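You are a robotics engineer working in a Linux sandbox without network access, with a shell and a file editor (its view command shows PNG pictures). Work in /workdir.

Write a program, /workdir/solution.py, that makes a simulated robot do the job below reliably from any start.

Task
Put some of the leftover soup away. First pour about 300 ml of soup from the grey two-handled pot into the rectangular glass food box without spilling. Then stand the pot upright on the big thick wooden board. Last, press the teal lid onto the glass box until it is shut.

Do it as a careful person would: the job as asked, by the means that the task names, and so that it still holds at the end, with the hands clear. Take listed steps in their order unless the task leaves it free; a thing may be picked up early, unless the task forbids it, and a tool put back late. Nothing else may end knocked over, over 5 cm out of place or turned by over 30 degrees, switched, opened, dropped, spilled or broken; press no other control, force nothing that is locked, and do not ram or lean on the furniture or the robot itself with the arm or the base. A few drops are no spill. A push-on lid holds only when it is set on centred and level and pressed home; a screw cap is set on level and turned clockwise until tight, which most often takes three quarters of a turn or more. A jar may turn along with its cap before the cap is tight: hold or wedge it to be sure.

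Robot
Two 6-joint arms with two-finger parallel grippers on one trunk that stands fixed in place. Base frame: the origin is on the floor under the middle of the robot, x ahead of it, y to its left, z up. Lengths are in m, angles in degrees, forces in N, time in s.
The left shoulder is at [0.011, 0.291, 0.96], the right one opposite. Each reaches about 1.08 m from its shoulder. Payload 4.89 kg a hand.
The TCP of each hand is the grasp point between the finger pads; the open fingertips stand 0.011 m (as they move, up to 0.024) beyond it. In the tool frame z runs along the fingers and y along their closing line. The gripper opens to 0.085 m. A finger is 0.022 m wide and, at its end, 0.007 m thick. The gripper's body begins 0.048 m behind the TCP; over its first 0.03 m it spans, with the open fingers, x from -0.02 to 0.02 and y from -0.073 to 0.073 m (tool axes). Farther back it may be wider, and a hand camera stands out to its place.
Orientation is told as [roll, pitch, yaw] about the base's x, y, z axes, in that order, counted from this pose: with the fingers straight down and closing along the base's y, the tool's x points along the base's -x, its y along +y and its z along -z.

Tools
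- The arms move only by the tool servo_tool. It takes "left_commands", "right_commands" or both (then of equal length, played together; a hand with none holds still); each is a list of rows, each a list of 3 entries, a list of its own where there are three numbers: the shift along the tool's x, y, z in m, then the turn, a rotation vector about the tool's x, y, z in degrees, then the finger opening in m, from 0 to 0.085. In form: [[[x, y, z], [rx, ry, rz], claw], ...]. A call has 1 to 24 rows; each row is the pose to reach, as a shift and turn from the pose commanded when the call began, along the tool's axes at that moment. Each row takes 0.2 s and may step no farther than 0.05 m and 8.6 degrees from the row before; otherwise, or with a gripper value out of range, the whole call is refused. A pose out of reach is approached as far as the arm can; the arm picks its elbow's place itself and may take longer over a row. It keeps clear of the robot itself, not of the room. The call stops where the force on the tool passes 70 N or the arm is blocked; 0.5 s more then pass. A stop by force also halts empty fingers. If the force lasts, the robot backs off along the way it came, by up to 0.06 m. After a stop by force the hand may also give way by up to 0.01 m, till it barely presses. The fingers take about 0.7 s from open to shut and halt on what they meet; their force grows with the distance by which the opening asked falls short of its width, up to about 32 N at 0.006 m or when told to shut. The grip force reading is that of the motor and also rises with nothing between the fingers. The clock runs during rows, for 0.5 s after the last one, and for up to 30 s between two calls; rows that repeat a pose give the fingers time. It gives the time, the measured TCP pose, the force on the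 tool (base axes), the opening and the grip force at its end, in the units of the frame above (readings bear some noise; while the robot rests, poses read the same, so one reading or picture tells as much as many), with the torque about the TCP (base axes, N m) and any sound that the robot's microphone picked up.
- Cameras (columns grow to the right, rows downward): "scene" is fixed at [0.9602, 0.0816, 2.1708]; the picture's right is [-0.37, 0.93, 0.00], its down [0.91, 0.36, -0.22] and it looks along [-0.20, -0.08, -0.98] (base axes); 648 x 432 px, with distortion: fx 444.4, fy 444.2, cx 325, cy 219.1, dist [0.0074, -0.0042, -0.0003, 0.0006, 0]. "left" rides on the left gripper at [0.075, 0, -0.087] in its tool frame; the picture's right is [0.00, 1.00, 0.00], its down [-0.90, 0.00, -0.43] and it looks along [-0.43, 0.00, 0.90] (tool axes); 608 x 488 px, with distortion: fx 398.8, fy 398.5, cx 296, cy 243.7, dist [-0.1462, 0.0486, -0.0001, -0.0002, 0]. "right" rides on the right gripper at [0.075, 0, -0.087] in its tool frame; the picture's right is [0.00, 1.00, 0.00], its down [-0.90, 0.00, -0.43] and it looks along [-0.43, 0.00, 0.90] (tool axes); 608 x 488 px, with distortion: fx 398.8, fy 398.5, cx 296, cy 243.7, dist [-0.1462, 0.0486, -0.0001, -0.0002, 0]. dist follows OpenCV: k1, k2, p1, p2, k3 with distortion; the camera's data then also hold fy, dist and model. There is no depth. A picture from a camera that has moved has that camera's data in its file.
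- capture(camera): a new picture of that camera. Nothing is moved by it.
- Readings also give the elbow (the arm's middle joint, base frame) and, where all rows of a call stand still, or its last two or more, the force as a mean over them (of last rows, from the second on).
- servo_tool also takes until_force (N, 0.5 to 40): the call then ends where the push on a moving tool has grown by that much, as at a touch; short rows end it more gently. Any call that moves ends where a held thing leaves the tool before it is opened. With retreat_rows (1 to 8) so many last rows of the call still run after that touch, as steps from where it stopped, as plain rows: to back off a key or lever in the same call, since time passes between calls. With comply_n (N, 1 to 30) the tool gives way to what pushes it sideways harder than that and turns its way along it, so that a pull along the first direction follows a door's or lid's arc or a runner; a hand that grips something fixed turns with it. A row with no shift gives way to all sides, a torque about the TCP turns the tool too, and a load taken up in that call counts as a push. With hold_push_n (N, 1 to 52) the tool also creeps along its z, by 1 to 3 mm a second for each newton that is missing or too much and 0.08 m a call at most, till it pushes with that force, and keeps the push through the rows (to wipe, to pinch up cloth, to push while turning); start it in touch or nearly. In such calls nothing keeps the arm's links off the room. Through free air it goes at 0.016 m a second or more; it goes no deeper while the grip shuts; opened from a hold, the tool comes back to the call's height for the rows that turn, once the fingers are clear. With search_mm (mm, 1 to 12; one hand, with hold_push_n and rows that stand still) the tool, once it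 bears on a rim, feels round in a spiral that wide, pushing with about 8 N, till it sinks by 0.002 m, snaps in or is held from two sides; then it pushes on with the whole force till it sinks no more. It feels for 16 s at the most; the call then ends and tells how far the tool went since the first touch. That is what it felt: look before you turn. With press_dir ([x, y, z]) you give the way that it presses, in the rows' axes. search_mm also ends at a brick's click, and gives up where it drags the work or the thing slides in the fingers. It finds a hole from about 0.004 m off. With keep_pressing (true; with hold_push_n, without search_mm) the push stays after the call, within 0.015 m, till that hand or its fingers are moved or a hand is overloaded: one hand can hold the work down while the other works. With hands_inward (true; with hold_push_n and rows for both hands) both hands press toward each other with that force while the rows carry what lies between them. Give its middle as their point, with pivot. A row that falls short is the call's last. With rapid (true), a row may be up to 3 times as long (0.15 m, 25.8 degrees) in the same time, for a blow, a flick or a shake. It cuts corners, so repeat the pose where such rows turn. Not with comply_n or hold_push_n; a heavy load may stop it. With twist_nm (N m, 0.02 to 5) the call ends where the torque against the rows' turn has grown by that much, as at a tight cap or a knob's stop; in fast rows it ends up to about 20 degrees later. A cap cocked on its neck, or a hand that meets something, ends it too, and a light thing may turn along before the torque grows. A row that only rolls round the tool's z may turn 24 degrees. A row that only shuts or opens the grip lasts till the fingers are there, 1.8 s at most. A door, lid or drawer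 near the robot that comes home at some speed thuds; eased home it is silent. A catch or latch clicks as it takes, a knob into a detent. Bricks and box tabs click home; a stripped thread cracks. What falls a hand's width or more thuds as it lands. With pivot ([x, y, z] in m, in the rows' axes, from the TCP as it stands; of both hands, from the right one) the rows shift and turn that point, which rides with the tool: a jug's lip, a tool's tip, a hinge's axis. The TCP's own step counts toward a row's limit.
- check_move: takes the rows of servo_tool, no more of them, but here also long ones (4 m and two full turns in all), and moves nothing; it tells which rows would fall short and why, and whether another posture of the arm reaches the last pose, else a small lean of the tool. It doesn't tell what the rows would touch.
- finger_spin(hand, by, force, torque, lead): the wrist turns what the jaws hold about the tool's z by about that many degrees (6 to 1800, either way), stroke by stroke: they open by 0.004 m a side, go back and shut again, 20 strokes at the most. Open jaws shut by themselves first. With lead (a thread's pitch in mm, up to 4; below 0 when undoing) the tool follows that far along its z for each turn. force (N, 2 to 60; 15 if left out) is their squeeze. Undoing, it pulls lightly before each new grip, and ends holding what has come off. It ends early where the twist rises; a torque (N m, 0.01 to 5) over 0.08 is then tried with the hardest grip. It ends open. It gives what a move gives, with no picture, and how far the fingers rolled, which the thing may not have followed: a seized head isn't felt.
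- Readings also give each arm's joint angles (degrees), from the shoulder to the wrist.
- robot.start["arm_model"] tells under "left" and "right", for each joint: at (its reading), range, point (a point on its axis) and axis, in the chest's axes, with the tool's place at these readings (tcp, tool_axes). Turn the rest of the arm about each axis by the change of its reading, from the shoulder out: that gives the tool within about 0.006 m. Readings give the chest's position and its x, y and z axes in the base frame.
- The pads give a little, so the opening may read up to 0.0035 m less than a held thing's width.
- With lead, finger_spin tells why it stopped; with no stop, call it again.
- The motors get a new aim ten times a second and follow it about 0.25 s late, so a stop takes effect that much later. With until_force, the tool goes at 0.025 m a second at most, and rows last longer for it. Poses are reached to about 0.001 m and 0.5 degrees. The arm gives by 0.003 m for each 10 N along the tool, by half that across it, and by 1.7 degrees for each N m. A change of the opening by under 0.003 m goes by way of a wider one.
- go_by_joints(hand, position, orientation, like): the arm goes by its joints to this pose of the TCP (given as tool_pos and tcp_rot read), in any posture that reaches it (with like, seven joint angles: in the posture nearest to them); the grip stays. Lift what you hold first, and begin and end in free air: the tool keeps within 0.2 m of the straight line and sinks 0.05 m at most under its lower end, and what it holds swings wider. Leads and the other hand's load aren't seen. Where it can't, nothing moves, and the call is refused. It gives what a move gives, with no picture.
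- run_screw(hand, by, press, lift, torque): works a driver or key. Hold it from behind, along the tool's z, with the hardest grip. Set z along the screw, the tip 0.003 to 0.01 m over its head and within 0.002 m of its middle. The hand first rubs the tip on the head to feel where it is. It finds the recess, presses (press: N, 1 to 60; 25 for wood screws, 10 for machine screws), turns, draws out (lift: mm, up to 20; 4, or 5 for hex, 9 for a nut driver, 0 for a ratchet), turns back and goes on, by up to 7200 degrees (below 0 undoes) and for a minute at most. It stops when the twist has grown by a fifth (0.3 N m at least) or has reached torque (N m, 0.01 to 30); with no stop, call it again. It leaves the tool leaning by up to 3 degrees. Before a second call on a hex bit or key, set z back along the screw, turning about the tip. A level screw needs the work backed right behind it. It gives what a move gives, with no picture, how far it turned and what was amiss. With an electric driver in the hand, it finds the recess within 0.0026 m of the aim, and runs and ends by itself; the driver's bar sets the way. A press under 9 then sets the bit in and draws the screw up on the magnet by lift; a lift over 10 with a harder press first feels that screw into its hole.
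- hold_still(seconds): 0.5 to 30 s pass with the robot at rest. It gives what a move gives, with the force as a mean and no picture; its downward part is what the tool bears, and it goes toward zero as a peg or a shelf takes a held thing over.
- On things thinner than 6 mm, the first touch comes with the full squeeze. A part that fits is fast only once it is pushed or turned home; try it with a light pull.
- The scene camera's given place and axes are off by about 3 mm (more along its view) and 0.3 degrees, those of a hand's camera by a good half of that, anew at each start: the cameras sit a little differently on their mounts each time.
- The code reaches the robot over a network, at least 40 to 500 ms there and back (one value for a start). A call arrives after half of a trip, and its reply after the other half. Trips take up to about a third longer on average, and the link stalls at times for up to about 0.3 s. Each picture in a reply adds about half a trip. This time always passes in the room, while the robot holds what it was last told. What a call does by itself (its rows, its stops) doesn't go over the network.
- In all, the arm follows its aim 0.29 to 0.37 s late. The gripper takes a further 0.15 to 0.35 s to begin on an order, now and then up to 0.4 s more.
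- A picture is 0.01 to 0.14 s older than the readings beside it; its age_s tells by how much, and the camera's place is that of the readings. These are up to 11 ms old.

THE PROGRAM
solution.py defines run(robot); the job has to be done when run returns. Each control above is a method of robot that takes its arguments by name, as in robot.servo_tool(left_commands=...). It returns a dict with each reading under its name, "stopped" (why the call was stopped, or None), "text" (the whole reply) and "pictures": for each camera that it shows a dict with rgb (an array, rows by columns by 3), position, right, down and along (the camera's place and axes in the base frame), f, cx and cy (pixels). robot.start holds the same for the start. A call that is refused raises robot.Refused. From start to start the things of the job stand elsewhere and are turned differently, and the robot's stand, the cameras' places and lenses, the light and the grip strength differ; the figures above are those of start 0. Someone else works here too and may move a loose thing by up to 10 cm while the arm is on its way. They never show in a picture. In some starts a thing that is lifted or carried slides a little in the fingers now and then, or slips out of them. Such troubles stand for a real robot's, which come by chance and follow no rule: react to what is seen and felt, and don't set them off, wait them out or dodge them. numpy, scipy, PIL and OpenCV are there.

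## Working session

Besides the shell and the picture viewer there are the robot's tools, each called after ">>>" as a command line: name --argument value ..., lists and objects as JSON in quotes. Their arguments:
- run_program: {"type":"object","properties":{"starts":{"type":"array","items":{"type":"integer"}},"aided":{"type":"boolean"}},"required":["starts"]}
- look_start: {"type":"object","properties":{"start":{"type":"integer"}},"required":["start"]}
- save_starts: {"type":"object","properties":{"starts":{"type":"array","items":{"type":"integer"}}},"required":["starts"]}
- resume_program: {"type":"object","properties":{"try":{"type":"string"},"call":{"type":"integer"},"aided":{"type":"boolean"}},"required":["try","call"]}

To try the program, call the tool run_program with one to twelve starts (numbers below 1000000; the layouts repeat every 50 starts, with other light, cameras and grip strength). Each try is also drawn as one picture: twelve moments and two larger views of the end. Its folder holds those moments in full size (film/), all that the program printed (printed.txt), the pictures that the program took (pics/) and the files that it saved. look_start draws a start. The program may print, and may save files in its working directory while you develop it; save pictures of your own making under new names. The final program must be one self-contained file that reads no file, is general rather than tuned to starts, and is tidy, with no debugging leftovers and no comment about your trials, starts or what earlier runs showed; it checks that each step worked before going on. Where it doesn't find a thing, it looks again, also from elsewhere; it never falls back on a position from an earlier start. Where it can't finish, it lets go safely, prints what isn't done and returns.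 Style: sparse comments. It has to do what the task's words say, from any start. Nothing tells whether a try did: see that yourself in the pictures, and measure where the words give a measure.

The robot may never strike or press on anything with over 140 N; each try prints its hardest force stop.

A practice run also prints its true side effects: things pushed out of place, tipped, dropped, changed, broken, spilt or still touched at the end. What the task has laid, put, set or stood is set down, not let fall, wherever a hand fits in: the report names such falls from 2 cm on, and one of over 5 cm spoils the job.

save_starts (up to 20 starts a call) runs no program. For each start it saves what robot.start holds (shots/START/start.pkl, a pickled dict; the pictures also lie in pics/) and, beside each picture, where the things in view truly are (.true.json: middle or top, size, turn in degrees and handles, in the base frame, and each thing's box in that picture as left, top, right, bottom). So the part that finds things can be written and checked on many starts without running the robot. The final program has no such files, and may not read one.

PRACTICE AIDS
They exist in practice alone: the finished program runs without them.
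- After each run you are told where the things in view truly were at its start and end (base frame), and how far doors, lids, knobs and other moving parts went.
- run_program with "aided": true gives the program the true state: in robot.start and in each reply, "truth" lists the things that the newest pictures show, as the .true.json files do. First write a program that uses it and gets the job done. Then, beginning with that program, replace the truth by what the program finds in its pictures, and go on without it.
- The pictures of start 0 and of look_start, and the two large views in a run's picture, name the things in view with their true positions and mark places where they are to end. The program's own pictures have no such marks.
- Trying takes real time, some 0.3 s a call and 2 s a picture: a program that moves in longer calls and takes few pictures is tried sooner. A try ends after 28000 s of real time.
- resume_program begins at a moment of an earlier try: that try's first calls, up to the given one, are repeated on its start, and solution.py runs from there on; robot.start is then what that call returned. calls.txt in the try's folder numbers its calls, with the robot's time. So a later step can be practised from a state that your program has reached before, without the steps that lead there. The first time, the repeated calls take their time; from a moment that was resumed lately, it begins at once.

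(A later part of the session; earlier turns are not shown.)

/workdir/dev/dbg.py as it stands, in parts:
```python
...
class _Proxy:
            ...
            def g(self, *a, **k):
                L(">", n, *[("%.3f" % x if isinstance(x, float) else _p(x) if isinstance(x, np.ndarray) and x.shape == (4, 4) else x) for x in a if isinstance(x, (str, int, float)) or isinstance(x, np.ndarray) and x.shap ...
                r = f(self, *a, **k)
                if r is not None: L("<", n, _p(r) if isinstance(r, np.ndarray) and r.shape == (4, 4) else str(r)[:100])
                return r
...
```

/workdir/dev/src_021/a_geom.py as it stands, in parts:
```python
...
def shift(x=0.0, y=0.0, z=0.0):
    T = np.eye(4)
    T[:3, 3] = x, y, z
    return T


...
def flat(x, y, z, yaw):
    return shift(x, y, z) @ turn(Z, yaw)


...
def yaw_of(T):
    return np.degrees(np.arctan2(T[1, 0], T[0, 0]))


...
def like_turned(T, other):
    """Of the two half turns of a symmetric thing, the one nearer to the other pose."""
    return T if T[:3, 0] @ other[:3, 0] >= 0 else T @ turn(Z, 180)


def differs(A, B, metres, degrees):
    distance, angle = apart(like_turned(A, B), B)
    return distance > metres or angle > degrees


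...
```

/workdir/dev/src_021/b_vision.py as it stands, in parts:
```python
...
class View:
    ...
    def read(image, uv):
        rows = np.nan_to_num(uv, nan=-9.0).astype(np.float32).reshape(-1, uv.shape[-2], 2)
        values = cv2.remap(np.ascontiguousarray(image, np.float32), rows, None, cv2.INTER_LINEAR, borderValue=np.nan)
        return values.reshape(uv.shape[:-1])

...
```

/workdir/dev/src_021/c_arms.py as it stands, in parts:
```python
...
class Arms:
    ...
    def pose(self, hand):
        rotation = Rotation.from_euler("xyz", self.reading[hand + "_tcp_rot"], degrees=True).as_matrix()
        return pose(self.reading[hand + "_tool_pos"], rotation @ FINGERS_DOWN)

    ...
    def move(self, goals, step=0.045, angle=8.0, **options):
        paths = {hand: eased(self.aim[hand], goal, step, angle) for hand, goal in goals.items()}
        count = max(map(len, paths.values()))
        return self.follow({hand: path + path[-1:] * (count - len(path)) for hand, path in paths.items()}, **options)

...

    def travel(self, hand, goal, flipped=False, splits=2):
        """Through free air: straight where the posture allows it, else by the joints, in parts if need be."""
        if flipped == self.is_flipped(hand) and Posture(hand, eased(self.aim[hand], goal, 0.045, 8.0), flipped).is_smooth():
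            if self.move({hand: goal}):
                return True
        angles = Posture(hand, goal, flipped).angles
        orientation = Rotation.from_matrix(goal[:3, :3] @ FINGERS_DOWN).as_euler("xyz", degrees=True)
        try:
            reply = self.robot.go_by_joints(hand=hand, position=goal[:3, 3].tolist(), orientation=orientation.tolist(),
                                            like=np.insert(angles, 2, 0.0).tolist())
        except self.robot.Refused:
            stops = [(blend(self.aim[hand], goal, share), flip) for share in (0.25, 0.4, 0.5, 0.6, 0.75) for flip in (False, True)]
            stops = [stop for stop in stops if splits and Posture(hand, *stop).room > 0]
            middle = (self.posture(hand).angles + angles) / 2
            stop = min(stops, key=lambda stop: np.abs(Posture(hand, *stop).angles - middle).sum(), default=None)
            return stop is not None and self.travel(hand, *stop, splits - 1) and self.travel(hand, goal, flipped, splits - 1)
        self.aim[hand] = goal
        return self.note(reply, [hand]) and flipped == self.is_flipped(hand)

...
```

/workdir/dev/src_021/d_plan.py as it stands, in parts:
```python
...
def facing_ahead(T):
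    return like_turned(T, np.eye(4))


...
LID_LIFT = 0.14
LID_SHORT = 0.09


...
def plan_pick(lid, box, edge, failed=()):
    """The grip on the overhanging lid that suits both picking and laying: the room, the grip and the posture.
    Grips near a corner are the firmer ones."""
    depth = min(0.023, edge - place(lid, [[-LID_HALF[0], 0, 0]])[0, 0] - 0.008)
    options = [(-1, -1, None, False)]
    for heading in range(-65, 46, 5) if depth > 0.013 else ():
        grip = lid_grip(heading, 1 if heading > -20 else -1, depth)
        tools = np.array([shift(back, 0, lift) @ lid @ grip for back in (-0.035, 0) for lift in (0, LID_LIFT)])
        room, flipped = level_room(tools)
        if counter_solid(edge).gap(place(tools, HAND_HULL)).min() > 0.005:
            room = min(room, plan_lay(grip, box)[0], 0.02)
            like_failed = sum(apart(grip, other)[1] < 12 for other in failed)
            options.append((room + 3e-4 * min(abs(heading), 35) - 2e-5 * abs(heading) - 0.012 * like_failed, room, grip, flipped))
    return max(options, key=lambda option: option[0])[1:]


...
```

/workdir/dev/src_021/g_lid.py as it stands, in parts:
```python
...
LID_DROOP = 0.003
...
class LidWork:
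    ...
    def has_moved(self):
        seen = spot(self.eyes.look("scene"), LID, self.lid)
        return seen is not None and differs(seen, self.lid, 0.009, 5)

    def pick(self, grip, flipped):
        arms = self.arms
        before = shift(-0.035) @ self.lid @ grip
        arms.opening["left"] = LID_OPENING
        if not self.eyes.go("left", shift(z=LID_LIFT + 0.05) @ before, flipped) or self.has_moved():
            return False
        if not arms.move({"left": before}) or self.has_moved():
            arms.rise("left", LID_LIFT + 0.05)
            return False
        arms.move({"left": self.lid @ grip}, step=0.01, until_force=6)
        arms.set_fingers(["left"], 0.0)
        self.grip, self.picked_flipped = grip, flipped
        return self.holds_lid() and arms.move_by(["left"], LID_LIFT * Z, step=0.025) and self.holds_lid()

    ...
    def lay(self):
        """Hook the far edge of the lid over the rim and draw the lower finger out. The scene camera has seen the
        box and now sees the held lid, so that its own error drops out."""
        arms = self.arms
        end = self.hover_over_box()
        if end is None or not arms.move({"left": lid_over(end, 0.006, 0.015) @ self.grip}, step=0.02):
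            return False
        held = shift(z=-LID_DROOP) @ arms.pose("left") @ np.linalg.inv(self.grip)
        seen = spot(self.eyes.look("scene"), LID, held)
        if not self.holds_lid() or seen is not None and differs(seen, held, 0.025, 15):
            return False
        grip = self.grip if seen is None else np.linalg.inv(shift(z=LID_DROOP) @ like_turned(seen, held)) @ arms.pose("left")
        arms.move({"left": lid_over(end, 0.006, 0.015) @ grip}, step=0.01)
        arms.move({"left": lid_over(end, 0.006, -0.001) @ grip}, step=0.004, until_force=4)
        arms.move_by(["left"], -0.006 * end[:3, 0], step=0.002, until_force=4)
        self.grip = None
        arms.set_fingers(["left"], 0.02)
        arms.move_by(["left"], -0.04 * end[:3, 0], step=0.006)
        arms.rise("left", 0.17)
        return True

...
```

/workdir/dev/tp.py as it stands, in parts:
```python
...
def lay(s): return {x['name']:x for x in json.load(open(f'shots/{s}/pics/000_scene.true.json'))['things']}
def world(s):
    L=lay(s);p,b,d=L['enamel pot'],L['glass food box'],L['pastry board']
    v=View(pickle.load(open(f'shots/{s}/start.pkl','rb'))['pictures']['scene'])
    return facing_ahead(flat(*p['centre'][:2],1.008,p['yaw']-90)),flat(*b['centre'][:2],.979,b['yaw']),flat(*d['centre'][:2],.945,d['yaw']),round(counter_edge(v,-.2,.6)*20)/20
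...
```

```bash
cd /workdir && cat src/b_vision.py; cat dev/dbg.py dev/dry.py dev/tl.py dev/e21.py; cat dev/lg.sh
```

```text
# ---------------------------------------------------------------- vision

class Shape:
    """A thing as its top and bottom outlines, the colour cue that fills it and the least contrast of a true fit."""

    def __init__(self, name, cue, least, height, top, bottom=None, wires=None):
        self.name, self.cue, self.least, self.height, self.top, self.wires = name, cue, least, height, top, wires
        self.bottom = top if bottom is None else bottom


def handle_wires():
    half = np.array([[0.036, 0.130, -0.003], [0.035, 0.138, -0.002], [0.033, 0.147, -0.001], [0.028, 0.155, 0],
                     [0.020, 0.158, 0], [0.012, 0.158, 0], [0.004, 0.158, 0]])
    one = np.vstack([half, half[::-1] * [-1, 1, 1]])
    return np.stack([one, one * [-1, -1, 1]])


POT = Shape("pot", "soup", 0.33, HANDLE_HEIGHT, outline((0.1165, 0.1165), 2, RIM_OVER_HANDLE), wires=handle_wires())
EMPTY_BOX = Shape("glass box", "glass", 0.18, BOX_HEIGHT, outline(BOX_HALF, 5), outline((0.087, 0.059), 5, -BOX_HEIGHT))
FILLED_BOX = Shape("glass box", "soup in glass", 0.3, BOX_HEIGHT, outline((0.0857, 0.0588), 4.8, -0.037))
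LID = Shape("lid", "teal", 0.33, LID_HALF_THICK, outline(LID_HALF, 5, 0.004), outline(LID_HALF, 5, -LID_HALF_THICK))
BOARD = Shape("board", "wood", 0.14, 0.025, outline(BOARD_HALF, 40))
WORK_AREA = np.stack(np.meshgrid(np.arange(0.40, 1.30, 0.005), np.arange(-0.90, 0.85, 0.005), indexing="ij"), -1)


def at_height(xy, z):
    return np.concatenate([xy, np.full(xy.shape[:-1] + (1,), z)], -1)


class View:
    """A picture as colour cues relative to the counter's own colour. NaN marks what can't be judged."""

    def __init__(self, picture, correction=0.0):
        self.picture = picture
        self.eye = np.asarray(picture["position"], float) + correction
        rgb = cv2.GaussianBlur(picture["rgb"].astype(np.float32), (0, 0), 0.7)
        red, green, blue = np.log(rgb + 4).transpose(2, 0, 1)
        layers = [green - red, green - blue, blue, rgb[..., 0], rgb[..., 1] > 240]
        g, y, v, r, white = (self.sample(layer, at_height(WORK_AREA[45:130, 130:290], COUNTER_Z)) for layer in layers)
        plain = (np.abs(g + 0.11) < 0.15) & (np.abs(y - 0.17) < 0.18) & (v > 3.9)

        def usual(values, where, default):
            return np.median(values[where]) if where.sum() > 150 else default

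        clipped = (rgb[..., 0] > 248) & (rgb[..., 1] > 205)
        g = np.where(clipped, 0, layers[0] - usual(g, plain & (r < 248), -0.12))
        y = layers[1] - usual(y, plain & (r < 248), 0.16)
        v = layers[2] - usual(v, plain, 4.9)
        self.greenness, self.lightness = g, v
        glare = ramp(v, 0.2, 0.32)
        overexposure = white[plain].sum() / (plain.sum() + 1)

        def unless(mask, cue):
            return np.where(cv2.dilate(mask.astype(np.uint8), np.ones((3, 3), np.uint8)) > 0, np.nan, cue)

        self.cues = {
            "soup": ramp(-g, 0.10, 0.38),
            "soup in glass": unless(g > 0.14, np.maximum(ramp(-g, 0.10, 0.34), 0.7 * glare)),
            "wire": ramp(g, 0.08, 0.25) * ramp(-v, 0.0, 0.3),
            "teal": ramp(g * (1 + overexposure), 0.15, 0.45) * ramp(y, -0.32, -0.24) * ramp(v, -1.1, -0.8),
            "glass": unless((g > 0.14) | (g < -0.07) | (v < -0.6) | (y < -0.1),
                            np.where(clipped, 0.6 * ramp(-v, 0.0, 0.15), ramp(g, -0.02, 0.07))),
            "wood": unless((g > 0.08) | (g < -0.16) | (v < -0.9), ramp(y, 0.01, 0.09) * ramp(v, -0.5, -0.35)),
        }

    def pixels(self, points):
        p = self.picture
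        d = points - self.eye
        depth = d @ p["along"]
        depth = np.where(depth > 0.02, depth, np.nan)
        x, y = d @ p["right"] / depth, d @ p["down"] / depth
        k1, k2, p1, p2, k3 = p["dist"]
        r2 = x * x + y * y
        gain = np.where(r2 < 2.2, 1 + r2 * (k1 + r2 * (k2 + r2 * k3)), np.nan)
        return np.stack([p["cx"] + p["f"] * (x * gain + 2 * p1 * x * y + p2 * (r2 + 2 * x * x)),
                         p["cy"] + p["fy"] * (y * gain + p1 * (r2 + 2 * y * y) + 2 * p2 * x * y)], -1)

    @staticmethod
    def read(image, uv):
        rows = np.nan_to_num(uv, nan=-9.0).astype(np.float32).reshape(-1, uv.shape[-2], 2)
        values = cv2.remap(np.ascontiguousarray(image, np.float32), rows, None, cv2.INTER_LINEAR, borderValue=np.nan)
        return values.reshape(uv.shape[:-1])

    def sample(self, image, points):
        return self.read(image, self.pixels(points))

    def share(self, cue, points):
        return np.nan_to_num(self.sample(self.cues[cue], points)).mean()

    def across(self, image, curve, offsets):
        """Values beside a curve, at offsets in pixels; positive is outside of a counter-clockwise one."""
        uv = self.pixels(curve)
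        step = unit(np.gradient(uv, axis=-2) + 1e-9)
        normal = np.stack([-step[..., 1], step[..., 0]], -1)
        return np.stack([self.read(image, uv + d * normal) for d in offsets])

    def match(self, shape, poses, width):
        """Edge contrast along the silhouette, for each pose: its sum and the share that could be judged."""
        top, bottom = place(poses, shape.top), place(poses, shape.bottom)
        scale = self.picture["f"] / np.linalg.norm(top[0].mean(0) - self.eye)
        offsets = max(width * scale, 2.0) * np.array([0.2, 0.6, 1.0])
        wall = np.cross(np.gradient(top, axis=-2), top - bottom)
        wall_seen = ((self.eye - top) * wall).sum(-1) > 0
        image = self.cues[shape.cue]
        contrast = [(self.across(image, c, -offsets) - self.across(image, c, offsets)).mean(0) for c in (top, bottom)]
        contrast = np.where(wall_seen, contrast[1], contrast[0])
        score, share = np.nan_to_num(contrast).mean(-1), np.isfinite(contrast).mean(-1)
        if shape.wires is not None:
            score = 0.75 * score + 0.25 * self.wire_match(shape, poses, 0.0055 * scale)
        return score, share

    def wire_match(self, shape, poses, radius):
        offsets = radius * np.array([-0.6, 0, 0.6, -1.9, 1.9])
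        values = self.across(self.cues["wire"], place(poses[:, None], shape.wires), offsets)
        return np.nan_to_num(values[:3].mean(0) - values[3:].mean(0)).mean((-1, -2))


def nudged(T, steps):
    out = np.repeat(T[None], len(steps), 0)
    out[:, :3, :3] = Rotation.from_rotvec(np.outer(np.radians(steps[:, 2]), Z)).as_matrix() @ T[:3, :3]
    out[:, :2, 3] += steps[:, :2]
    return out


def refine(views, shape, guess, widths=(0.012, 0.004)):
    """Shift and turn a pose till its outline fits the views best. Gives the pose and its contrast in each view."""
    moves = np.array(list(itertools.product((0, -1, 1), repeat=3))) * [1, 1, 57 / np.abs(shape.top).max()]
    best = guess
    for width in widths:
        step = width / 2
        for _ in range(40):
            poses = nudged(best, step * moves)
            scores = np.mean([view.match(shape, poses, width)[0] for view in views], 0)
            best = poses[scores.argmax()]
            if scores.argmax() == 0:
                step /= 2
                if step < width / 20:
                    break
    return best, np.array([view.match(shape, best[None], widths[-1])[0][0] for view in views])


def search(views, shape, near=None, within=0.16):
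    """Template search over the counter, or near a pose and at its height and lean, then a fit of the outline."""
    z = COUNTER_Z + shape.height if near is None else near[2, 3]
    lean = np.eye(4) if near is None else pose([0, 0, 0], near[:3, :3]) @ turn(Z, -yaw_of(near))
    level = z + (shape.top[0, 2] + shape.bottom[0, 2]) / 2
    layers = np.stack([view.sample(view.cues[shape.cue], at_height(WORK_AREA, level)) for view in views])
    known = np.isfinite(layers).sum(0).astype(np.float32)
    total = np.nansum(layers, 0).astype(np.float32)
    radius = int(np.linalg.norm(shape.top[:, :2], axis=1).max() / 0.005) + 8
    allowed = (WORK_AREA[..., 0] > 0.5) & (WORK_AREA[..., 0] < 1.1) & (np.abs(WORK_AREA[..., 1]) < 0.7)
    if near is not None:
        allowed &= np.linalg.norm(WORK_AREA - near[:2, 3], axis=-1) < within

    def mean_under(kernel):
        sums = [cv2.filter2D(layer, -1, kernel / kernel.sum(), borderType=cv2.BORDER_CONSTANT) for layer in (total, known)]
        return sums[0] / (sums[1] + 0.02), np.minimum(sums[1], 1)

    found = []
    for yaw in range(0, 180 if shape.wires is None else 1, 6):
        corners = place(turn(Z, yaw), shape.top)[:, 1::-1] / 0.005 + radius
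        inside = cv2.fillPoly(np.zeros((2 * radius + 1,) * 2, np.float32), [np.round(corners * 16).astype(np.int32)], 1, shift=4)
        wide, close = (cv2.dilate(inside, cv2.getStructuringElement(cv2.MORPH_ELLIPSE, (n, n))) for n in (13, 5))
        (inner, inner_share), (outer, outer_share) = mean_under(inside), mean_under(wide - close)
        score = (inner - outer) * inner_share * outer_share * allowed
        cell = np.unravel_index(score.argmax(), score.shape)
        found.append((score[cell], shift(*WORK_AREA[cell], z) @ lean @ turn(Z, yaw)))
    guesses = []
    for _, T in sorted(found, key=lambda f: -f[0]):
        if len(guesses) < 3 and all(differs(T, other, 0.03, 15) for other in guesses):
            guesses.append(T)
    if shape.wires is not None:
        centred = refine(views, Shape(shape.name, shape.cue, shape.least, shape.height, shape.top), guesses[0])[0]
        turned = nudged(centred, np.outer(np.arange(0, 180, 2.0), Z))
        guesses = [turned[np.sum([view.match(shape, turned, 0.004)[0] for view in views], 0).argmax()]]
    return max((refine(views, shape, T) for T in guesses), key=lambda fit: fit[1].sum())


def spot(views, shape, near=None, pool=np.max):
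    """The thing's pose in these views, or None."""
    fits = [search(views, shape, near)] + ([] if near is None else [refine(views, shape, near)])
    T, contrast = max(fits, key=lambda fit: fit[1].sum())
    return T if pool(contrast) > shape.least else None


def counter_edge(view, y_from, y_to):
    """The x of the counter's front edge, where its plain colour begins."""
    xs, ys = np.arange(0.42, 0.72, 0.001), np.linspace(y_from, y_to, 60)
    plain = ramp(view.lightness, -0.5, -0.15) * ramp(view.greenness, 0.14, 0.08)
    rows = view.sample(plain, at_height(np.stack(np.meshgrid(xs, ys, indexing="ij"), -1), COUNTER_Z))
    rise = np.nan_to_num(rows[6:] - rows[:-6]).mean(1)
    return xs[3 + cv2.GaussianBlur(rise, (0, 0), 2).argmax()]


# ---- development logging (never part of the final file)
import pickle as _pk, time as _tm
_log = open("log.txt", "w"); _S = {"truth": {}, "n": 0, "t": 0, "robot": None}
def L(*a): print("%6.1f" % _S["t"], *a, file=_log, flush=True)
def _p(T): return "None" if T is None else "(%.4f %.4f %.4f %.1f)" % (*T[:3, 3], yaw_of(T))
_NAMES = {"pot": "enamel pot", "glass box": "glass food box", "lid": "box lid", "board": "pastry board"}
def _err(shape, T):
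    t = _S["truth"].get(_NAMES[shape.name])
    if t is None or T is None: return ""
    return "err %.1f %.1f %.1f" % (*(1000 * (T[:2, 3] - t["centre"][:2])), (yaw_of(T) + 90 * (shape.name == "pot") - t["yaw"] + 90) % 180 - 90)
class _Proxy:
    def __init__(s, r): s.r = r; s.start = r.start; s.Refused = r.Refused; s.seen(r.start)
    def seen(s, r):
        for t in r.get("truth") or []:
            o = _S["truth"].get(t["name"])
            if t["name"] in _NAMES.values() and (o is None or o["centre"] != t["centre"] or abs((o["yaw"] - t["yaw"] + 180) % 360 - 180) > 0 or o["tilt"] != t["tilt"]):
                L("   TRUTH", t["name"], t["centre"], t["yaw"], "tilt", t["tilt"], t["foot_top_z"])
            _S["truth"][t["name"]] = t
    def __getattr__(s, name):
        def call(**kw):
            _S["n"] += 1
            try: r = getattr(s.r, name)(**kw)
            except s.Refused as e: L("  REFUSED", name, str(e)[:150]); raise
            _S["t"] = r.get("clock", _S["t"])
            if name == "capture":
                s.seen(r)
                _pk.dump({"pic": r["pictures"][kw["camera"]], "truth": _S["truth"]}, open("c%03d_%s.pkl" % (_S["n"], kw["camera"]), "wb"))
                return r
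            hs = [h for h in HANDS if h + "_commands" in kw or kw.get("hand") == h or name == "hold_still"]
            odd = {k: v for k, v in r.items() if not k.startswith(("left_", "right_", "left joints", "right joints")) and k not in ("clock", "text", "pictures", "truth", "chest position", "chest axes", "arm_model") and v}
            L("  #%d" % _S["n"], name[:5], *["%s %s %s F%s M%s w%.4f/%.0f" % (h[0], r[h + "_tool_pos"], r[h + "_tcp_rot"], r.get(h + "_mean force", r[h + "_contact_force"]), r[h + "_wrist_torque"], r[h + "_grip_width"], r[h + "_grip_force"]) for h in hs], str(odd)[:300] if odd else "")
            return r
        return call
def _trace(cls, names):
    for n in names:
        def wrap(f, n=n):
            def g(self, *a, **k):
                L(">", n, *[("%.3f" % x if isinstance(x, float) else _p(x) if isinstance(x, np.ndarray) and x.shape == (4, 4) else x) for x in a if isinstance(x, (str, int, float)) or isinstance(x, np.ndarray) and x.shape == (4, 4)])
                r = f(self, *a, **k)
                if r is not None: L("<", n, _p(r) if isinstance(r, np.ndarray) and r.shape == (4, 4) else str(r)[:100])
                return r
            return g
        if hasattr(cls, n): setattr(cls, n, wrap(getattr(cls, n)))
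_trace(PotWork, "survey drag grasp let_go hover_over_box tilt pour stand_on_board set_down weight is_still_there put_back".split())
if "LidWork" in globals(): _trace(LidWork, [n for n, f in vars(LidWork).items() if type(f).__name__ == "function" and n[0] != "_" and not n.startswith("holds")])
_spot = spot
def spot(views, shape, near=None, pool=np.max):
    T = _spot(views, shape, near, pool)
    L("  spot", shape.name, _p(T), _err(shape, T), "" if T is None else np.round([v.match(shape, T[None], 0.004)[0][0] for v in views], 2))
    return T
_plan_drag = plan_drag
def plan_drag(*a):
    r = _plan_drag(*a); L("  plan_drag %.3f" % r[0], r[1], _p(a[0]), "->", _p(r[3]), np.round(a[3], 3)); return r
_run = run
def run(robot):
    t0 = _tm.time()
    try: _run(_Proxy(robot))
    except Exception:
        import traceback; L(traceback.format_exc()); raise
    finally: L("end, real %.0f s" % (_tm.time() - t0))


FILLED_BOX = EMPTY_BOX
def _dry(self):
    self.full_weight = 31.5; self.hover_over_box()
PotWork.pour = _dry
exec(open('dev/tp.py').read().split("if __name__")[0])
def hd(g): return np.degrees(np.arctan2(g[1,2],g[0,2]))
print(' '*24,*['%7d'%a for a in range(-90,90,10)])
for edge,y in ((.55,.35),(.55,.45),(.6,.35),(.6,.45)):
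  for bx,by in ((.66,.15),(.7,.25),(.8,.1),(.8,.2),(.87,.29),(.94,.22)):
    o='e%.2f y%.2f b %.2f %.2f  '%(edge,y,bx,by)
    for a in range(-90,90,10):
        r=plan_pick(flat(edge+.07,y,.925,0),flat(bx,by,.979,a),edge)
        o+=' %3.0f/%3.0f'%(1000*r[0],hd(r[1]))
    print(o)
import glob,re,numpy as np
for d in sorted(glob.glob('runs/01[789]_start*')+glob.glob('runs/02*_start*')):
    L=open(d+'/log.txt').read().split('\n');lid=None;out=[];stops=0;sd=False;gb=False
    for i,l in enumerate(L):
        if '> set_down' in l: sd=True;stops=0;gb=False
        if '> let_go' in l: sd=False
        if sd and 'stopped' in l: stops+=1
        if 'go_by l' in l: gb=True
        m=re.search(r'spot lid \(([-\d. ]+)\)',l)
        if m: lid=np.array(m.group(1).split(),float)
        m=re.search(r'> pick \(([-\d. ]+)\)',l)
        if m and not out:
            g=np.array(m.group(1).split(),float);a=np.radians((lid[3]+90)%180-90)
            goal=lid[:3]+[np.cos(a)*g[0]-np.sin(a)*g[1]-0.035,np.sin(a)*g[0]+np.cos(a)*g[1],0]
            for k in L[i:i+16]:
                if 'go_by l' in k: gb=True
                m=re.search(r'servo l \[([^\]]+)\] \[([^\]]+)\]',k)
                if m and float(m.group(1).split(',')[2])<0.96:
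                    out.append('%s roll %s stops %d joints %s'%(np.round(1000*(np.array(eval(m.group(1)))-goal),1),m.group(2),stops,gb));break
    if out: print(d[5:],*out)
#!/bin/bash
# usage: lg.sh run_dir [from] [to]
sed -E "s/\{'stopped': \"stopped in row ([0-9]+) \((left|right) hand\): the force on the tool changed.*/STOPF \1/; s/M\[[^]]*\] //g" runs/$1/log.txt | sed -n "${2:-1},${3:-9999}p" | cut -c1-${W:-200}
```

```bash
cd /workdir && W=220 dev/lg.sh 021_start232 | tail -80
```

```text
 391.2   #159 servo r [0.8501, -0.672, 1.0671] [63.0, -17.8, -20.1] F[-0.3, 0.1, 0.4] w0.0298/0 
 392.7   #160 servo r [0.8461, -0.671, 1.1798] [62.9, -17.8, -20.1] F[0.2, 0.5, -0.1] w0.0298/0 
 393.8   #161 servo l [0.7786, -0.2852, 1.1587] [-63.6, -18.1, 40.7] F[0.0, 0.3, -0.1] w0.0299/0 
 399.2   #162 servo l [0.4157, 0.348, 1.2516] [-2.4, -2.8, 0.0] F[0.1, 0.0, -0.2] w0.0299/0 
 400.5   #163 servo l [0.4035, 0.3678, 1.2526] [-0.7, -1.3, -0.7] F[-0.4, -0.4, -0.1] w0.0299/0 
 405.2   #164 servo r [0.3907, -0.3592, 1.2553] [0.2, -1.9, -0.2] F[-0.3, -0.6, -0.8] w0.0298/0 
 405.2   spot pot (0.8500 -0.4790 1.0343 9.5)  [0.45]
 405.2 > shut (0.6583 0.1488 0.9790 0.9) 0.552
 405.2 > survey
 408.3   #166 servo l [0.6391, 0.1625, 1.2255] [0.2, 0.9, -25.1] F[0.1, 0.0, -0.3] w0.0851/0 
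 408.3 > shows_on_box
 408.3 < shows_on_box False
 408.3   spot glass box (0.6575 0.1493 0.9790 -0.1)  [0.67]
 408.3   spot glass box (0.6575 0.1493 0.9790 -0.1)  [0.67]
 408.3   spot lid (0.6190 0.3473 0.9250 -0.4)  [0.41 0.39]
 413.3   #169 servo l [0.6042, 0.3551, 1.1705] [-0.4, 1.1, -8.2] F[0.1, -0.4, 0.1] w0.0851/0 
 413.3   spot lid (0.6218 0.3495 0.9250 0.0)  [0.7]
 413.3 < survey False
 413.3 > pick (-0.1006 0.0410 0.0000 -145.0) False
 418.6   #171 servo l [0.4947, 0.3963, 1.1002] [-91.2, -1.0, 34.3] F[0.2, 0.8, -0.5] w0.0300/0 
 418.6 > has_moved
 418.6   spot lid (0.6230 0.3505 0.9250 -179.8)  [0.65]
 418.6 < has_moved False
 421.5   #173 servo l [0.5001, 0.3944, 0.9101] [-91.4, -1.0, 34.2] F[1.4, -0.3, -0.1] w0.0300/0 
 421.5 > has_moved
 421.5   spot lid None  
 421.5 < has_moved False
 424.5   #175 servo l [0.5271, 0.3924, 0.9112] [-91.3, -0.9, 34.1] F[-1.2, 0.0, -0.2] w0.0300/0 STOPF 6
 426.0   #176 servo l [0.5267, 0.3933, 0.911] [-91.4, -1.0, 34.1] F[-0.46, 0.06, 0.02] w0.0000/34 
 426.0 < pick False
 426.0 > put_back
 427.4   #177 servo l [0.5275, 0.3939, 0.911] [-91.3, -0.9, 34.1] F[-1.71, 0.26, 0.34] w0.0299/0 
 429.5   #178 servo l [0.4864, 0.3937, 0.9096] [-91.4, -1.0, 34.2] F[0.2, -0.5, 0.6] w0.0299/0 
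 431.6   #179 servo l [0.4864, 0.3908, 1.102] [-91.2, -0.9, 34.2] F[-0.6, -0.4, -0.1] w0.0299/0 
 431.6 > survey
 436.4   #180 servo l [0.6388, 0.1593, 1.2364] [-0.2, 2.6, -24.2] F[0.2, -1.6, 0.5] w0.0853/0 
 436.4 > shows_on_box
 436.4 < shows_on_box False
 436.4   spot glass box (0.6580 0.1493 0.9790 -0.2)  [0.67]
 436.4   spot glass box (0.6580 0.1493 0.9790 -0.2)  [0.67]
 436.4   spot lid None  
 440.6   #183 servo l [0.6744, 0.2637, 1.2624] [-0.4, 2.4, -14.6] F[-0.2, -0.2, 0.7] w0.0853/0 
 440.6   spot lid None  
 444.4   #186 servo l [0.3972, 0.3609, 1.269] [-0.1, 0.1, 0.0] F[-0.1, 0.1, -0.5] w0.0853/0 
 449.0   #187 servo r [0.6478, 0.1419, 1.2388] [13.3, 28.9, -89.3] F[0.8, 0.3, 0.2] w0.0854/0 
 449.0   spot lid None  
 455.4   #190 servo r [0.6712, -0.1197, 1.2599] [-0.8, 0.5, 25.6] F[-0.2, -0.4, 0.6] w0.0854/0 
 455.4   spot lid None  
 459.6   #193 servo r [0.3907, -0.359, 1.2543] [0.4, -1.8, -0.1] F[-0.4, -0.2, 0.2] w0.0854/0 
 463.7   #194 servo l [0.6367, -0.0343, 1.2514] [-0.1, -7.6, -37.9] F[-0.1, 0.1, -0.5] w0.0853/0 
 463.7   spot lid None  
 468.6   #197 servo l [0.4004, 0.3603, 1.2697] [-0.1, -0.3, 0.0] F[0.1, 0.3, 0.4] w0.0853/0 
 471.5   #198 servo r [0.6641, -0.4481, 1.2567] [0.3, 0.5, -2.6] F[-0.9, 0.6, 0.8] w0.0854/0 
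 471.5   spot lid None  
 475.4   #201 servo r [0.3895, -0.3602, 1.255] [0.4, -1.8, -0.2] F[0.2, -1.1, -0.2] w0.0854/0 
 480.9   #202 servo l [0.6362, -0.2881, 1.2158] [-19.3, 35.3, 77.9] F[0.0, 0.0, -0.2] w0.0853/0 
 481.8   #203 servo l [0.6377, -0.2909, 1.2161] [-19.3, 35.4, 78.4] F[-0.2, -0.8, -0.2] w0.0853/0 
 481.8   spot lid None  
 487.5   #206 servo l [0.7963, 0.2728, 1.2513] [-0.1, -7.4, -11.2] F[-1.1, 0.8, -1.0] w0.0853/0 
 487.5   spot lid None  
 492.1   #209 servo l [0.4006, 0.3614, 1.2698] [0.0, -0.2, -0.2] F[0.4, -0.4, 0.6] w0.0853/0 
 497.2   #210 servo r [0.7745, 0.1161, 1.2179] [21.7, 35.9, -91.1] F[-0.5, 0.5, -0.4] w0.0854/0 
 497.2   spot lid None  
 500.9   #213 servo r [0.7886, -0.1722, 1.243] [12.7, 29.6, -114.0] F[0.2, 0.0, 0.0] w0.0854/0 
 500.9   spot lid None  
 507.4   #216 servo r [0.3916, -0.3603, 1.256] [0.3, -2.0, -0.3] F[0.9, -0.5, -0.3] w0.0854/0 
 512.9   #217 servo l [0.7052, 0.0249, 1.2484] [17.8, 22.4, -131.7] F[0.2, 1.0, -0.2] w0.0853/0 
 515.5   #218 servo l [0.7796, -0.058, 1.244] [11.0, 28.6, -167.4] F[0.8, 0.1, -0.7] w0.0853/0 
 515.5   spot lid None  
 521.9   #221 servo l [0.4771, 0.2771, 1.2641] [8.9, 0.0, -32.5] F[-0.6, 0.3, -0.4] w0.0853/0 
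 524.5   #222 servo l [0.4012, 0.362, 1.2689] [0.1, 0.2, -0.1] F[-0.7, 0.3, 0.2] w0.0853/0 
 528.2   #223 servo r [0.7868, -0.446, 1.2491] [0.4, -9.3, -2.2] F[0.2, 0.1, -0.4] w0.0854/0 
 528.2   spot lid None  
 532.7   #226 servo r [0.3897, -0.3583, 1.2576] [0.4, -1.9, -0.1] F[1.4, -0.1, -0.6] w0.0854/0 
 536.3   #227 go_by l [0.7216, -0.308, 1.1823] [29.7, 41.6, -170.8] F[-0.7, 0.4, 0.9] w0.0853/0 
 536.3   spot lid None  
 536.3 > put_back
 536.3 > put_back
 540.6   #230 go_by l [0.3999, 0.36, 1.2699] [0.0, -0.1, 0.2] F[0.0, -0.2, 0.6] w0.0853/0 
 540.6 end, real 3105 s
```

```bash
cd /workdir && python - <<'E'
import re
def sub(f, a, b, n=1):
    s=open(f).read(); assert s.count(a)>=1, (f,a); 
    if n==1: assert s.count(a)==1,(f,a,s.count(a))
    open(f,'w').write(s.replace(a,b))
sub('src/c_arms.py','''    def travel(self, hand, goal, flipped=False, splits=2):''','''    def trim(self, hand):
        """Rows count from the pose last commanded, which a stop under load leaves uncertain. Mend that in free air."""
        goal = self.aim[hand]
        if not differs(self.pose(hand), goal, 0.0025, 0.7):
            return True
        self.aim[hand] = self.pose(hand)
        return self.move({hand: goal})

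    def travel(self, hand, goal, flipped=False, splits=2):''')
sub('src/c_arms.py','''            if self.move({hand: goal}):
                return True
''','''            if self.move({hand: goal}) and self.trim(hand):
                return True
''')
sub('src/g_lid.py','''        held = shift(z=-LID_DROOP) @ arms.pose("left") @ np.linalg.inv(self.grip)
''','''        tool = arms.aim["left"] = arms.pose("left")
        held = shift(z=-LID_DROOP) @ tool @ np.linalg.inv(self.grip)
''')
sub('src/g_lid.py','''like_turned(seen, held)) @ arms.pose("left")''','''like_turned(seen, held)) @ tool''')
sub('src/g_lid.py','before = shift(-0.035) @ self.lid @ grip','before = shift(-LID_BACK_OFF) @ self.lid @ grip')
sub('src/g_lid.py','differs(seen, self.lid, 0.009, 5)','differs(seen, self.lid, 0.012, 6)')
sub('src/d_plan.py','LID_SHORT = 0.09\n','LID_BACK_OFF = 0.045\n')
sub('src/d_plan.py','for back in (-0.035, 0)','for back in (-LID_BACK_OFF, 0)')
E
grep -n LID_SHORT src/*.py; cat dev/tp.py | head -40; ls shots | head -50 | tr '\n' ' '
```

```text
import json,pickle,time,sys
exec(''.join(open('src/'+f).read() for f in ('a_geom.py','b_vision.py','c_arms.py','d_plan.py')))
def lay(s): return {x['name']:x for x in json.load(open(f'shots/{s}/pics/000_scene.true.json'))['things']}
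def world(s):
    L=lay(s);p,b,d=L['enamel pot'],L['glass food box'],L['pastry board']
    v=View(pickle.load(open(f'shots/{s}/start.pkl','rb'))['pictures']['scene'])
    return facing_ahead(flat(*p['centre'][:2],1.008,p['yaw']-90)),flat(*b['centre'][:2],.979,b['yaw']),flat(*d['centre'][:2],.945,d['yaw']),round(counter_edge(v,-.2,.6)*20)/20
if __name__=='__main__':
  for s in range(40):
    pot,box,board,edge=world(s);t0=time.time()
    so=[box_solid(box),board_solid(board)]
    P=[plan_pour(g,box) for g in HANDLE_GRIPS];S=[plan_stand(g,board) for g in HANDLE_GRIPS]
    later=[min(p[1],q[1]) for p,q in zip(P,S)]
    now=[float(pick_room(g,pot,so)) for g in HANDLE_GRIPS]
    t1=time.time();w,h,tools,res=plan_drag(pot,so,edge,later)
    print('%2d'%s,'pour',*['%3.0f'%(1000*p[1]) for p in P],'h',P[0][0],'| stand',*['%3.0f'%(-1000*board_solid(board).beside(p[0][:3,3])) for p in S],'| now %4.0f'%(1000*max(now)),'| drag %3.0f'%(1000*w),h[0],np.round(100*(res[:2,3]-pot[:2,3])),'%3.0f>%3.0f'%(yaw_of(pot),yaw_of(res)),*['%3.0f'%(1000*pick_room(g,res,so)) for g in HANDLE_GRIPS],'%.1f %.1f'%(t1-t0,time.time()-t1))
0 1 10 11 12 13 14 15 16 17 18 19 2 20 21 22 23 24 25 26 27 28 29 3 30 31 32 33 34 35 36 37 38 39 4 5 6 7 8 9 
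```

```bash
cd /workdir && cat > dev/tl2.py <<'E'
exec(open('dev/tp.py').read().split("if __name__")[0])
def hd(g): return np.degrees(np.arctan2(g[1,2],g[0,2])) if g is not None else np.nan
for s in range(40):
    pot,box,board,edge=world(s); l=lay(s)['box lid']
    lid=facing_ahead(flat(*l['centre'][:2],.925,l['yaw']))
    o='%2d edge %.2f lid %.3f %.3f %5.1f box %.2f %.2f %4.0f'%(s,edge,*lid[:2,3],yaw_of(lid),*box[:2,3],yaw_of(box))
    for b in (0.035,0.045):
        LID_BACK_OFF=b
        r=plan_pick(lid,box,edge)
        o+=' | %4.0f/%4.0f'%(1000*r[0],hd(r[1]))
    print(o)
E
python dev/tl2.py
```

```text
Traceback (most recent call last):
  File "/workdir/dev/tl2.py", line 4, in <module>
    pot,box,board,edge=world(s); l=lay(s)['box lid']
                                   ~~~~~~^^^^^^^^^^^
KeyError: 'box lid'
```

```bash
cd /workdir && sed -i "s/; l=lay(s)\['box lid'\]/; l=lay(s).get('box lid')\n    if l is None: print(s,'no lid in scene'); continue/" dev/tl2.py && python dev/tl2.py
```

```text
0 no lid in scene
 1 edge 0.55 lid 0.620 0.400  -0.0 box 0.84 0.29  179 |   20/  35 |   20/  35
 2 edge 0.55 lid 0.620 0.400   0.0 box 0.70 0.18   11 |   20/ -50 |   20/ -50
3 no lid in scene
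 4 edge 0.55 lid 0.620 0.400  -0.0 box 0.87 0.29   56 |   20/ -50 |   20/ -50
 5 edge 0.55 lid 0.620 0.350   0.0 box 0.67 0.15  -86 |   10/  35 |    7/  35
6 no lid in scene
 7 edge 0.55 lid 0.620 0.400   0.0 box 0.72 0.17  -87 |   20/  35 |   20/  35
 8 edge 0.55 lid 0.620 0.400  -0.0 box 0.75 0.23  -11 |   20/  35 |   20/  35
 9 edge 0.55 lid 0.620 0.400  -0.0 box 0.82 0.20   72 |   20/ -50 |   20/ -50
10 no lid in scene
11 no lid in scene
12 edge 0.55 lid 0.620 0.450  -0.0 box 0.77 0.19   43 |   20/ -45 |   20/ -45
13 edge 0.55 lid 0.620 0.400  -0.0 box 0.88 0.22 -154 |   20/ -50 |   20/ -50
14 edge 0.55 lid 0.620 0.350   0.0 box 0.76 0.16   13 |   20/ -55 |   20/ -55
15 edge 0.55 lid 0.620 0.400   0.0 box 0.66 0.17 -151 |   20/ -50 |   20/ -50
16 no lid in scene
17 edge 0.60 lid 0.670 0.400  -0.0 box 0.93 0.26  154 |   20/  35 |   20/  35
18 no lid in scene
19 no lid in scene
20 edge 0.55 lid 0.620 0.400  -0.0 box 0.81 0.17 -106 |   20/ -55 |   20/ -55
21 no lid in scene
22 edge 0.60 lid 0.670 0.450  -0.0 box 0.87 0.24  142 |   20/  35 |   20/  35
23 edge 0.55 lid 0.620 0.450  -0.0 box 0.84 0.21  174 |   20/  35 |   20/  35
24 no lid in scene
25 edge 0.55 lid 0.620 0.400  -0.0 box 0.87 0.25  116 |   20/  35 |   20/  35
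26 edge 0.55 lid 0.620 0.350   0.0 box 0.80 0.14 -143 |   20/ -55 |   20/ -55
27 no lid in scene
28 no lid in scene
29 no lid in scene
30 no lid in scene
31 edge 0.55 lid 0.620 0.450  -0.0 box 0.71 0.22  106 |   20/  35 |   20/  35
32 no lid in scene
33 no lid in scene
34 no lid in scene
35 no lid in scene
36 edge 0.55 lid 0.620 0.350  -0.0 box 0.69 0.15  106 |   20/  30 |   20/  30
37 no lid in scene
38 edge 0.55 lid 0.620 0.350   0.0 box 0.86 0.15  164 |   20/  30 |   20/  30
39 no lid in scene
```

```bash
cd /workdir && cat > dev/tl2.py <<'E'
exec(open('dev/tp.py').read().split("if __name__")[0])
def hd(g): return np.degrees(np.arctan2(g[1,2],g[0,2])) if g is not None else np.nan
for s in range(40):
    pot,box,board,edge=world(s)
    o='%2d edge %.2f box %.2f %.2f %4.0f'%(s,edge,*box[:2,3],yaw_of(box))
    for y in (.35,.4,.45):
      lid=flat(edge+.07,y,.925,0); o+=' || '
      for b in (0.035,0.045):
        LID_BACK_OFF=b
        r=plan_pick(lid,box,edge)
        o+=' %4.0f/%4.0f'%(1000*r[0],hd(r[1]))
    print(o)
E
python dev/tl2.py
```

```text
 0 edge 0.55 box 0.85 0.27  -81 ||    15/  30   15/  30 ||    20/  35   20/  35 ||    20/  35   20/  35
 1 edge 0.55 box 0.84 0.29  179 ||    20/  30   20/  30 ||    20/  35   20/  35 ||    20/  35   20/  35
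 2 edge 0.55 box 0.70 0.18   11 ||    20/ -55   20/ -55 ||    20/ -50   20/ -50 ||    20/ -45   20/ -45
 3 edge 0.55 box 0.92 0.20   67 ||    20/ -55   20/ -55 ||    20/ -50   20/ -50 ||    20/ -45   20/ -45
 4 edge 0.55 box 0.87 0.29   56 ||    20/ -55   20/ -55 ||    20/ -50   20/ -50 ||    20/ -45   20/ -45
 5 edge 0.55 box 0.67 0.15  -86 ||    10/  35    7/  35 ||    20/  35   20/  35 ||    20/  35   20/  35
 6 edge 0.60 box 0.86 0.17   10 ||    20/ -60   20/ -60 ||    20/ -55   20/ -55 ||    20/ -50   20/ -50
 7 edge 0.55 box 0.72 0.17  -87 ||    10/  35    7/  35 ||    20/  35   20/  35 ||    20/  35   20/  35
 8 edge 0.55 box 0.75 0.23  -11 ||    20/  30   20/  30 ||    20/  35   20/  35 ||    20/  35   20/  35
 9 edge 0.55 box 0.82 0.20   72 ||    20/ -55   20/ -55 ||    20/ -50   20/ -50 ||    20/ -50   20/ -50
10 edge 0.55 box 0.80 0.21  -13 ||    20/  30   20/  30 ||    20/  35   20/  35 ||    20/  35   20/  35
11 edge 0.55 box 0.88 0.21 -111 ||    20/ -55   20/ -55 ||    20/ -50   20/ -50 ||    20/ -45   20/ -45
12 edge 0.55 box 0.77 0.19   43 ||    20/ -55   20/ -55 ||    20/ -50   20/ -50 ||    20/ -45   20/ -45
13 edge 0.55 box 0.88 0.22 -154 ||    20/ -55   20/ -55 ||    20/ -50   20/ -50 ||    20/ -45   20/ -45
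14 edge 0.55 box 0.76 0.16   13 ||    20/ -55   20/ -55 ||    20/ -50   20/ -50 ||    20/ -45   20/ -45
15 edge 0.55 box 0.66 0.17 -151 ||    20/ -55   20/ -55 ||    20/ -50   20/ -50 ||    20/ -45   20/ -45
16 edge 0.55 box 0.94 0.23  -97 ||    20/ -55   20/ -55 ||    20/ -55   20/ -55 ||    20/  45   20/  45
17 edge 0.60 box 0.93 0.26  154 ||    20/  35   20/  35 ||    20/  35   20/  35 ||    20/  35   20/  35
18 edge 0.60 box 0.73 0.25  -12 ||    20/  35   20/  35 ||    20/  35   20/  35 ||    20/  35   20/  35
19 edge 0.60 box 0.85 0.20  159 ||    20/  35   20/  35 ||    20/  35   20/  35 ||    20/  35   20/  35
20 edge 0.55 box 0.81 0.17 -106 ||    20/ -55   20/ -55 ||    20/ -55   20/ -55 ||    20/ -55   20/ -55
21 edge 0.55 box 0.80 0.15  172 ||    20/  30   20/  30 ||    20/ -50   20/ -50 ||    20/ -45   20/ -45
22 edge 0.60 box 0.87 0.24  142 ||    20/  35   20/  35 ||    20/  35   20/  35 ||    20/  35   20/  35
23 edge 0.55 box 0.84 0.21  174 ||    20/  30   20/  30 ||    20/  35   20/  35 ||    20/  35   20/  35
24 edge 0.60 box 0.85 0.15  -29 ||    20/  35   20/  35 ||    20/  35   20/  35 ||    20/  35   20/  35
25 edge 0.55 box 0.87 0.25  116 ||    20/  30   20/  30 ||    20/  35   20/  35 ||    20/  35   20/  35
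26 edge 0.55 box 0.80 0.14 -143 ||    20/ -55   20/ -55 ||    20/ -50   20/ -50 ||    20/ -45   20/ -45
27 edge 0.55 box 0.76 0.10  166 ||    20/  30   20/  30 ||    20/ -50   20/ -50 ||    20/ -45   20/ -45
28 edge 0.55 box 0.86 0.27  -10 ||    20/  30   20/  30 ||    20/  35   20/  35 ||    20/  35   20/  35
29 edge 0.55 box 0.73 0.17    5 ||    20/ -55   20/ -55 ||    20/ -50   20/ -50 ||    20/ -45   20/ -45
30 edge 0.55 box 0.67 0.18  -18 ||    20/ -65   20/ -65 ||    20/  35   20/  35 ||    20/  35   20/  35
31 edge 0.55 box 0.71 0.22  106 ||    20/  30   20/  30 ||    20/  35   20/  35 ||    20/  35   20/  35
32 edge 0.55 box 0.66 0.15  180 ||    20/ -55   20/ -55 ||    20/ -50   20/ -50 ||    20/ -45   20/ -45
33 edge 0.55 box 0.86 0.28  -67 ||    20/  30   20/  30 ||    20/  35   20/  35 ||    20/  35   20/  35
34 edge 0.55 box 0.83 0.12 -177 ||    20/ -55   20/ -55 ||    20/ -50   20/ -50 ||    20/ -45   20/ -45
35 edge 0.55 box 0.66 0.18  -10 ||    20/  30   20/  30 ||    20/  30   20/  30 ||    20/  30   20/  30
36 edge 0.55 box 0.69 0.15  106 ||    20/  30   20/  30 ||    20/  35   20/  35 ||    20/  35   20/  35
37 edge 0.55 box 0.76 0.27  161 ||    20/ -60   20/ -60 ||    20/  35   20/  35 ||    20/  35   20/  35
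38 edge 0.55 box 0.86 0.15  164 ||    20/  30   20/  30 ||    20/  35   20/  35 ||    20/  35   20/  35
39 edge 0.55 box 0.80 0.19   66 ||    20/ -55   20/ -55 ||    20/ -50   20/ -50 ||    20/ -45   20/ -45
```

```bash
cd /workdir && cat src/*.py dev/dbg.py > solution.py && python -c "import solution" && rm -f log.txt
```

```text
(no output)
```

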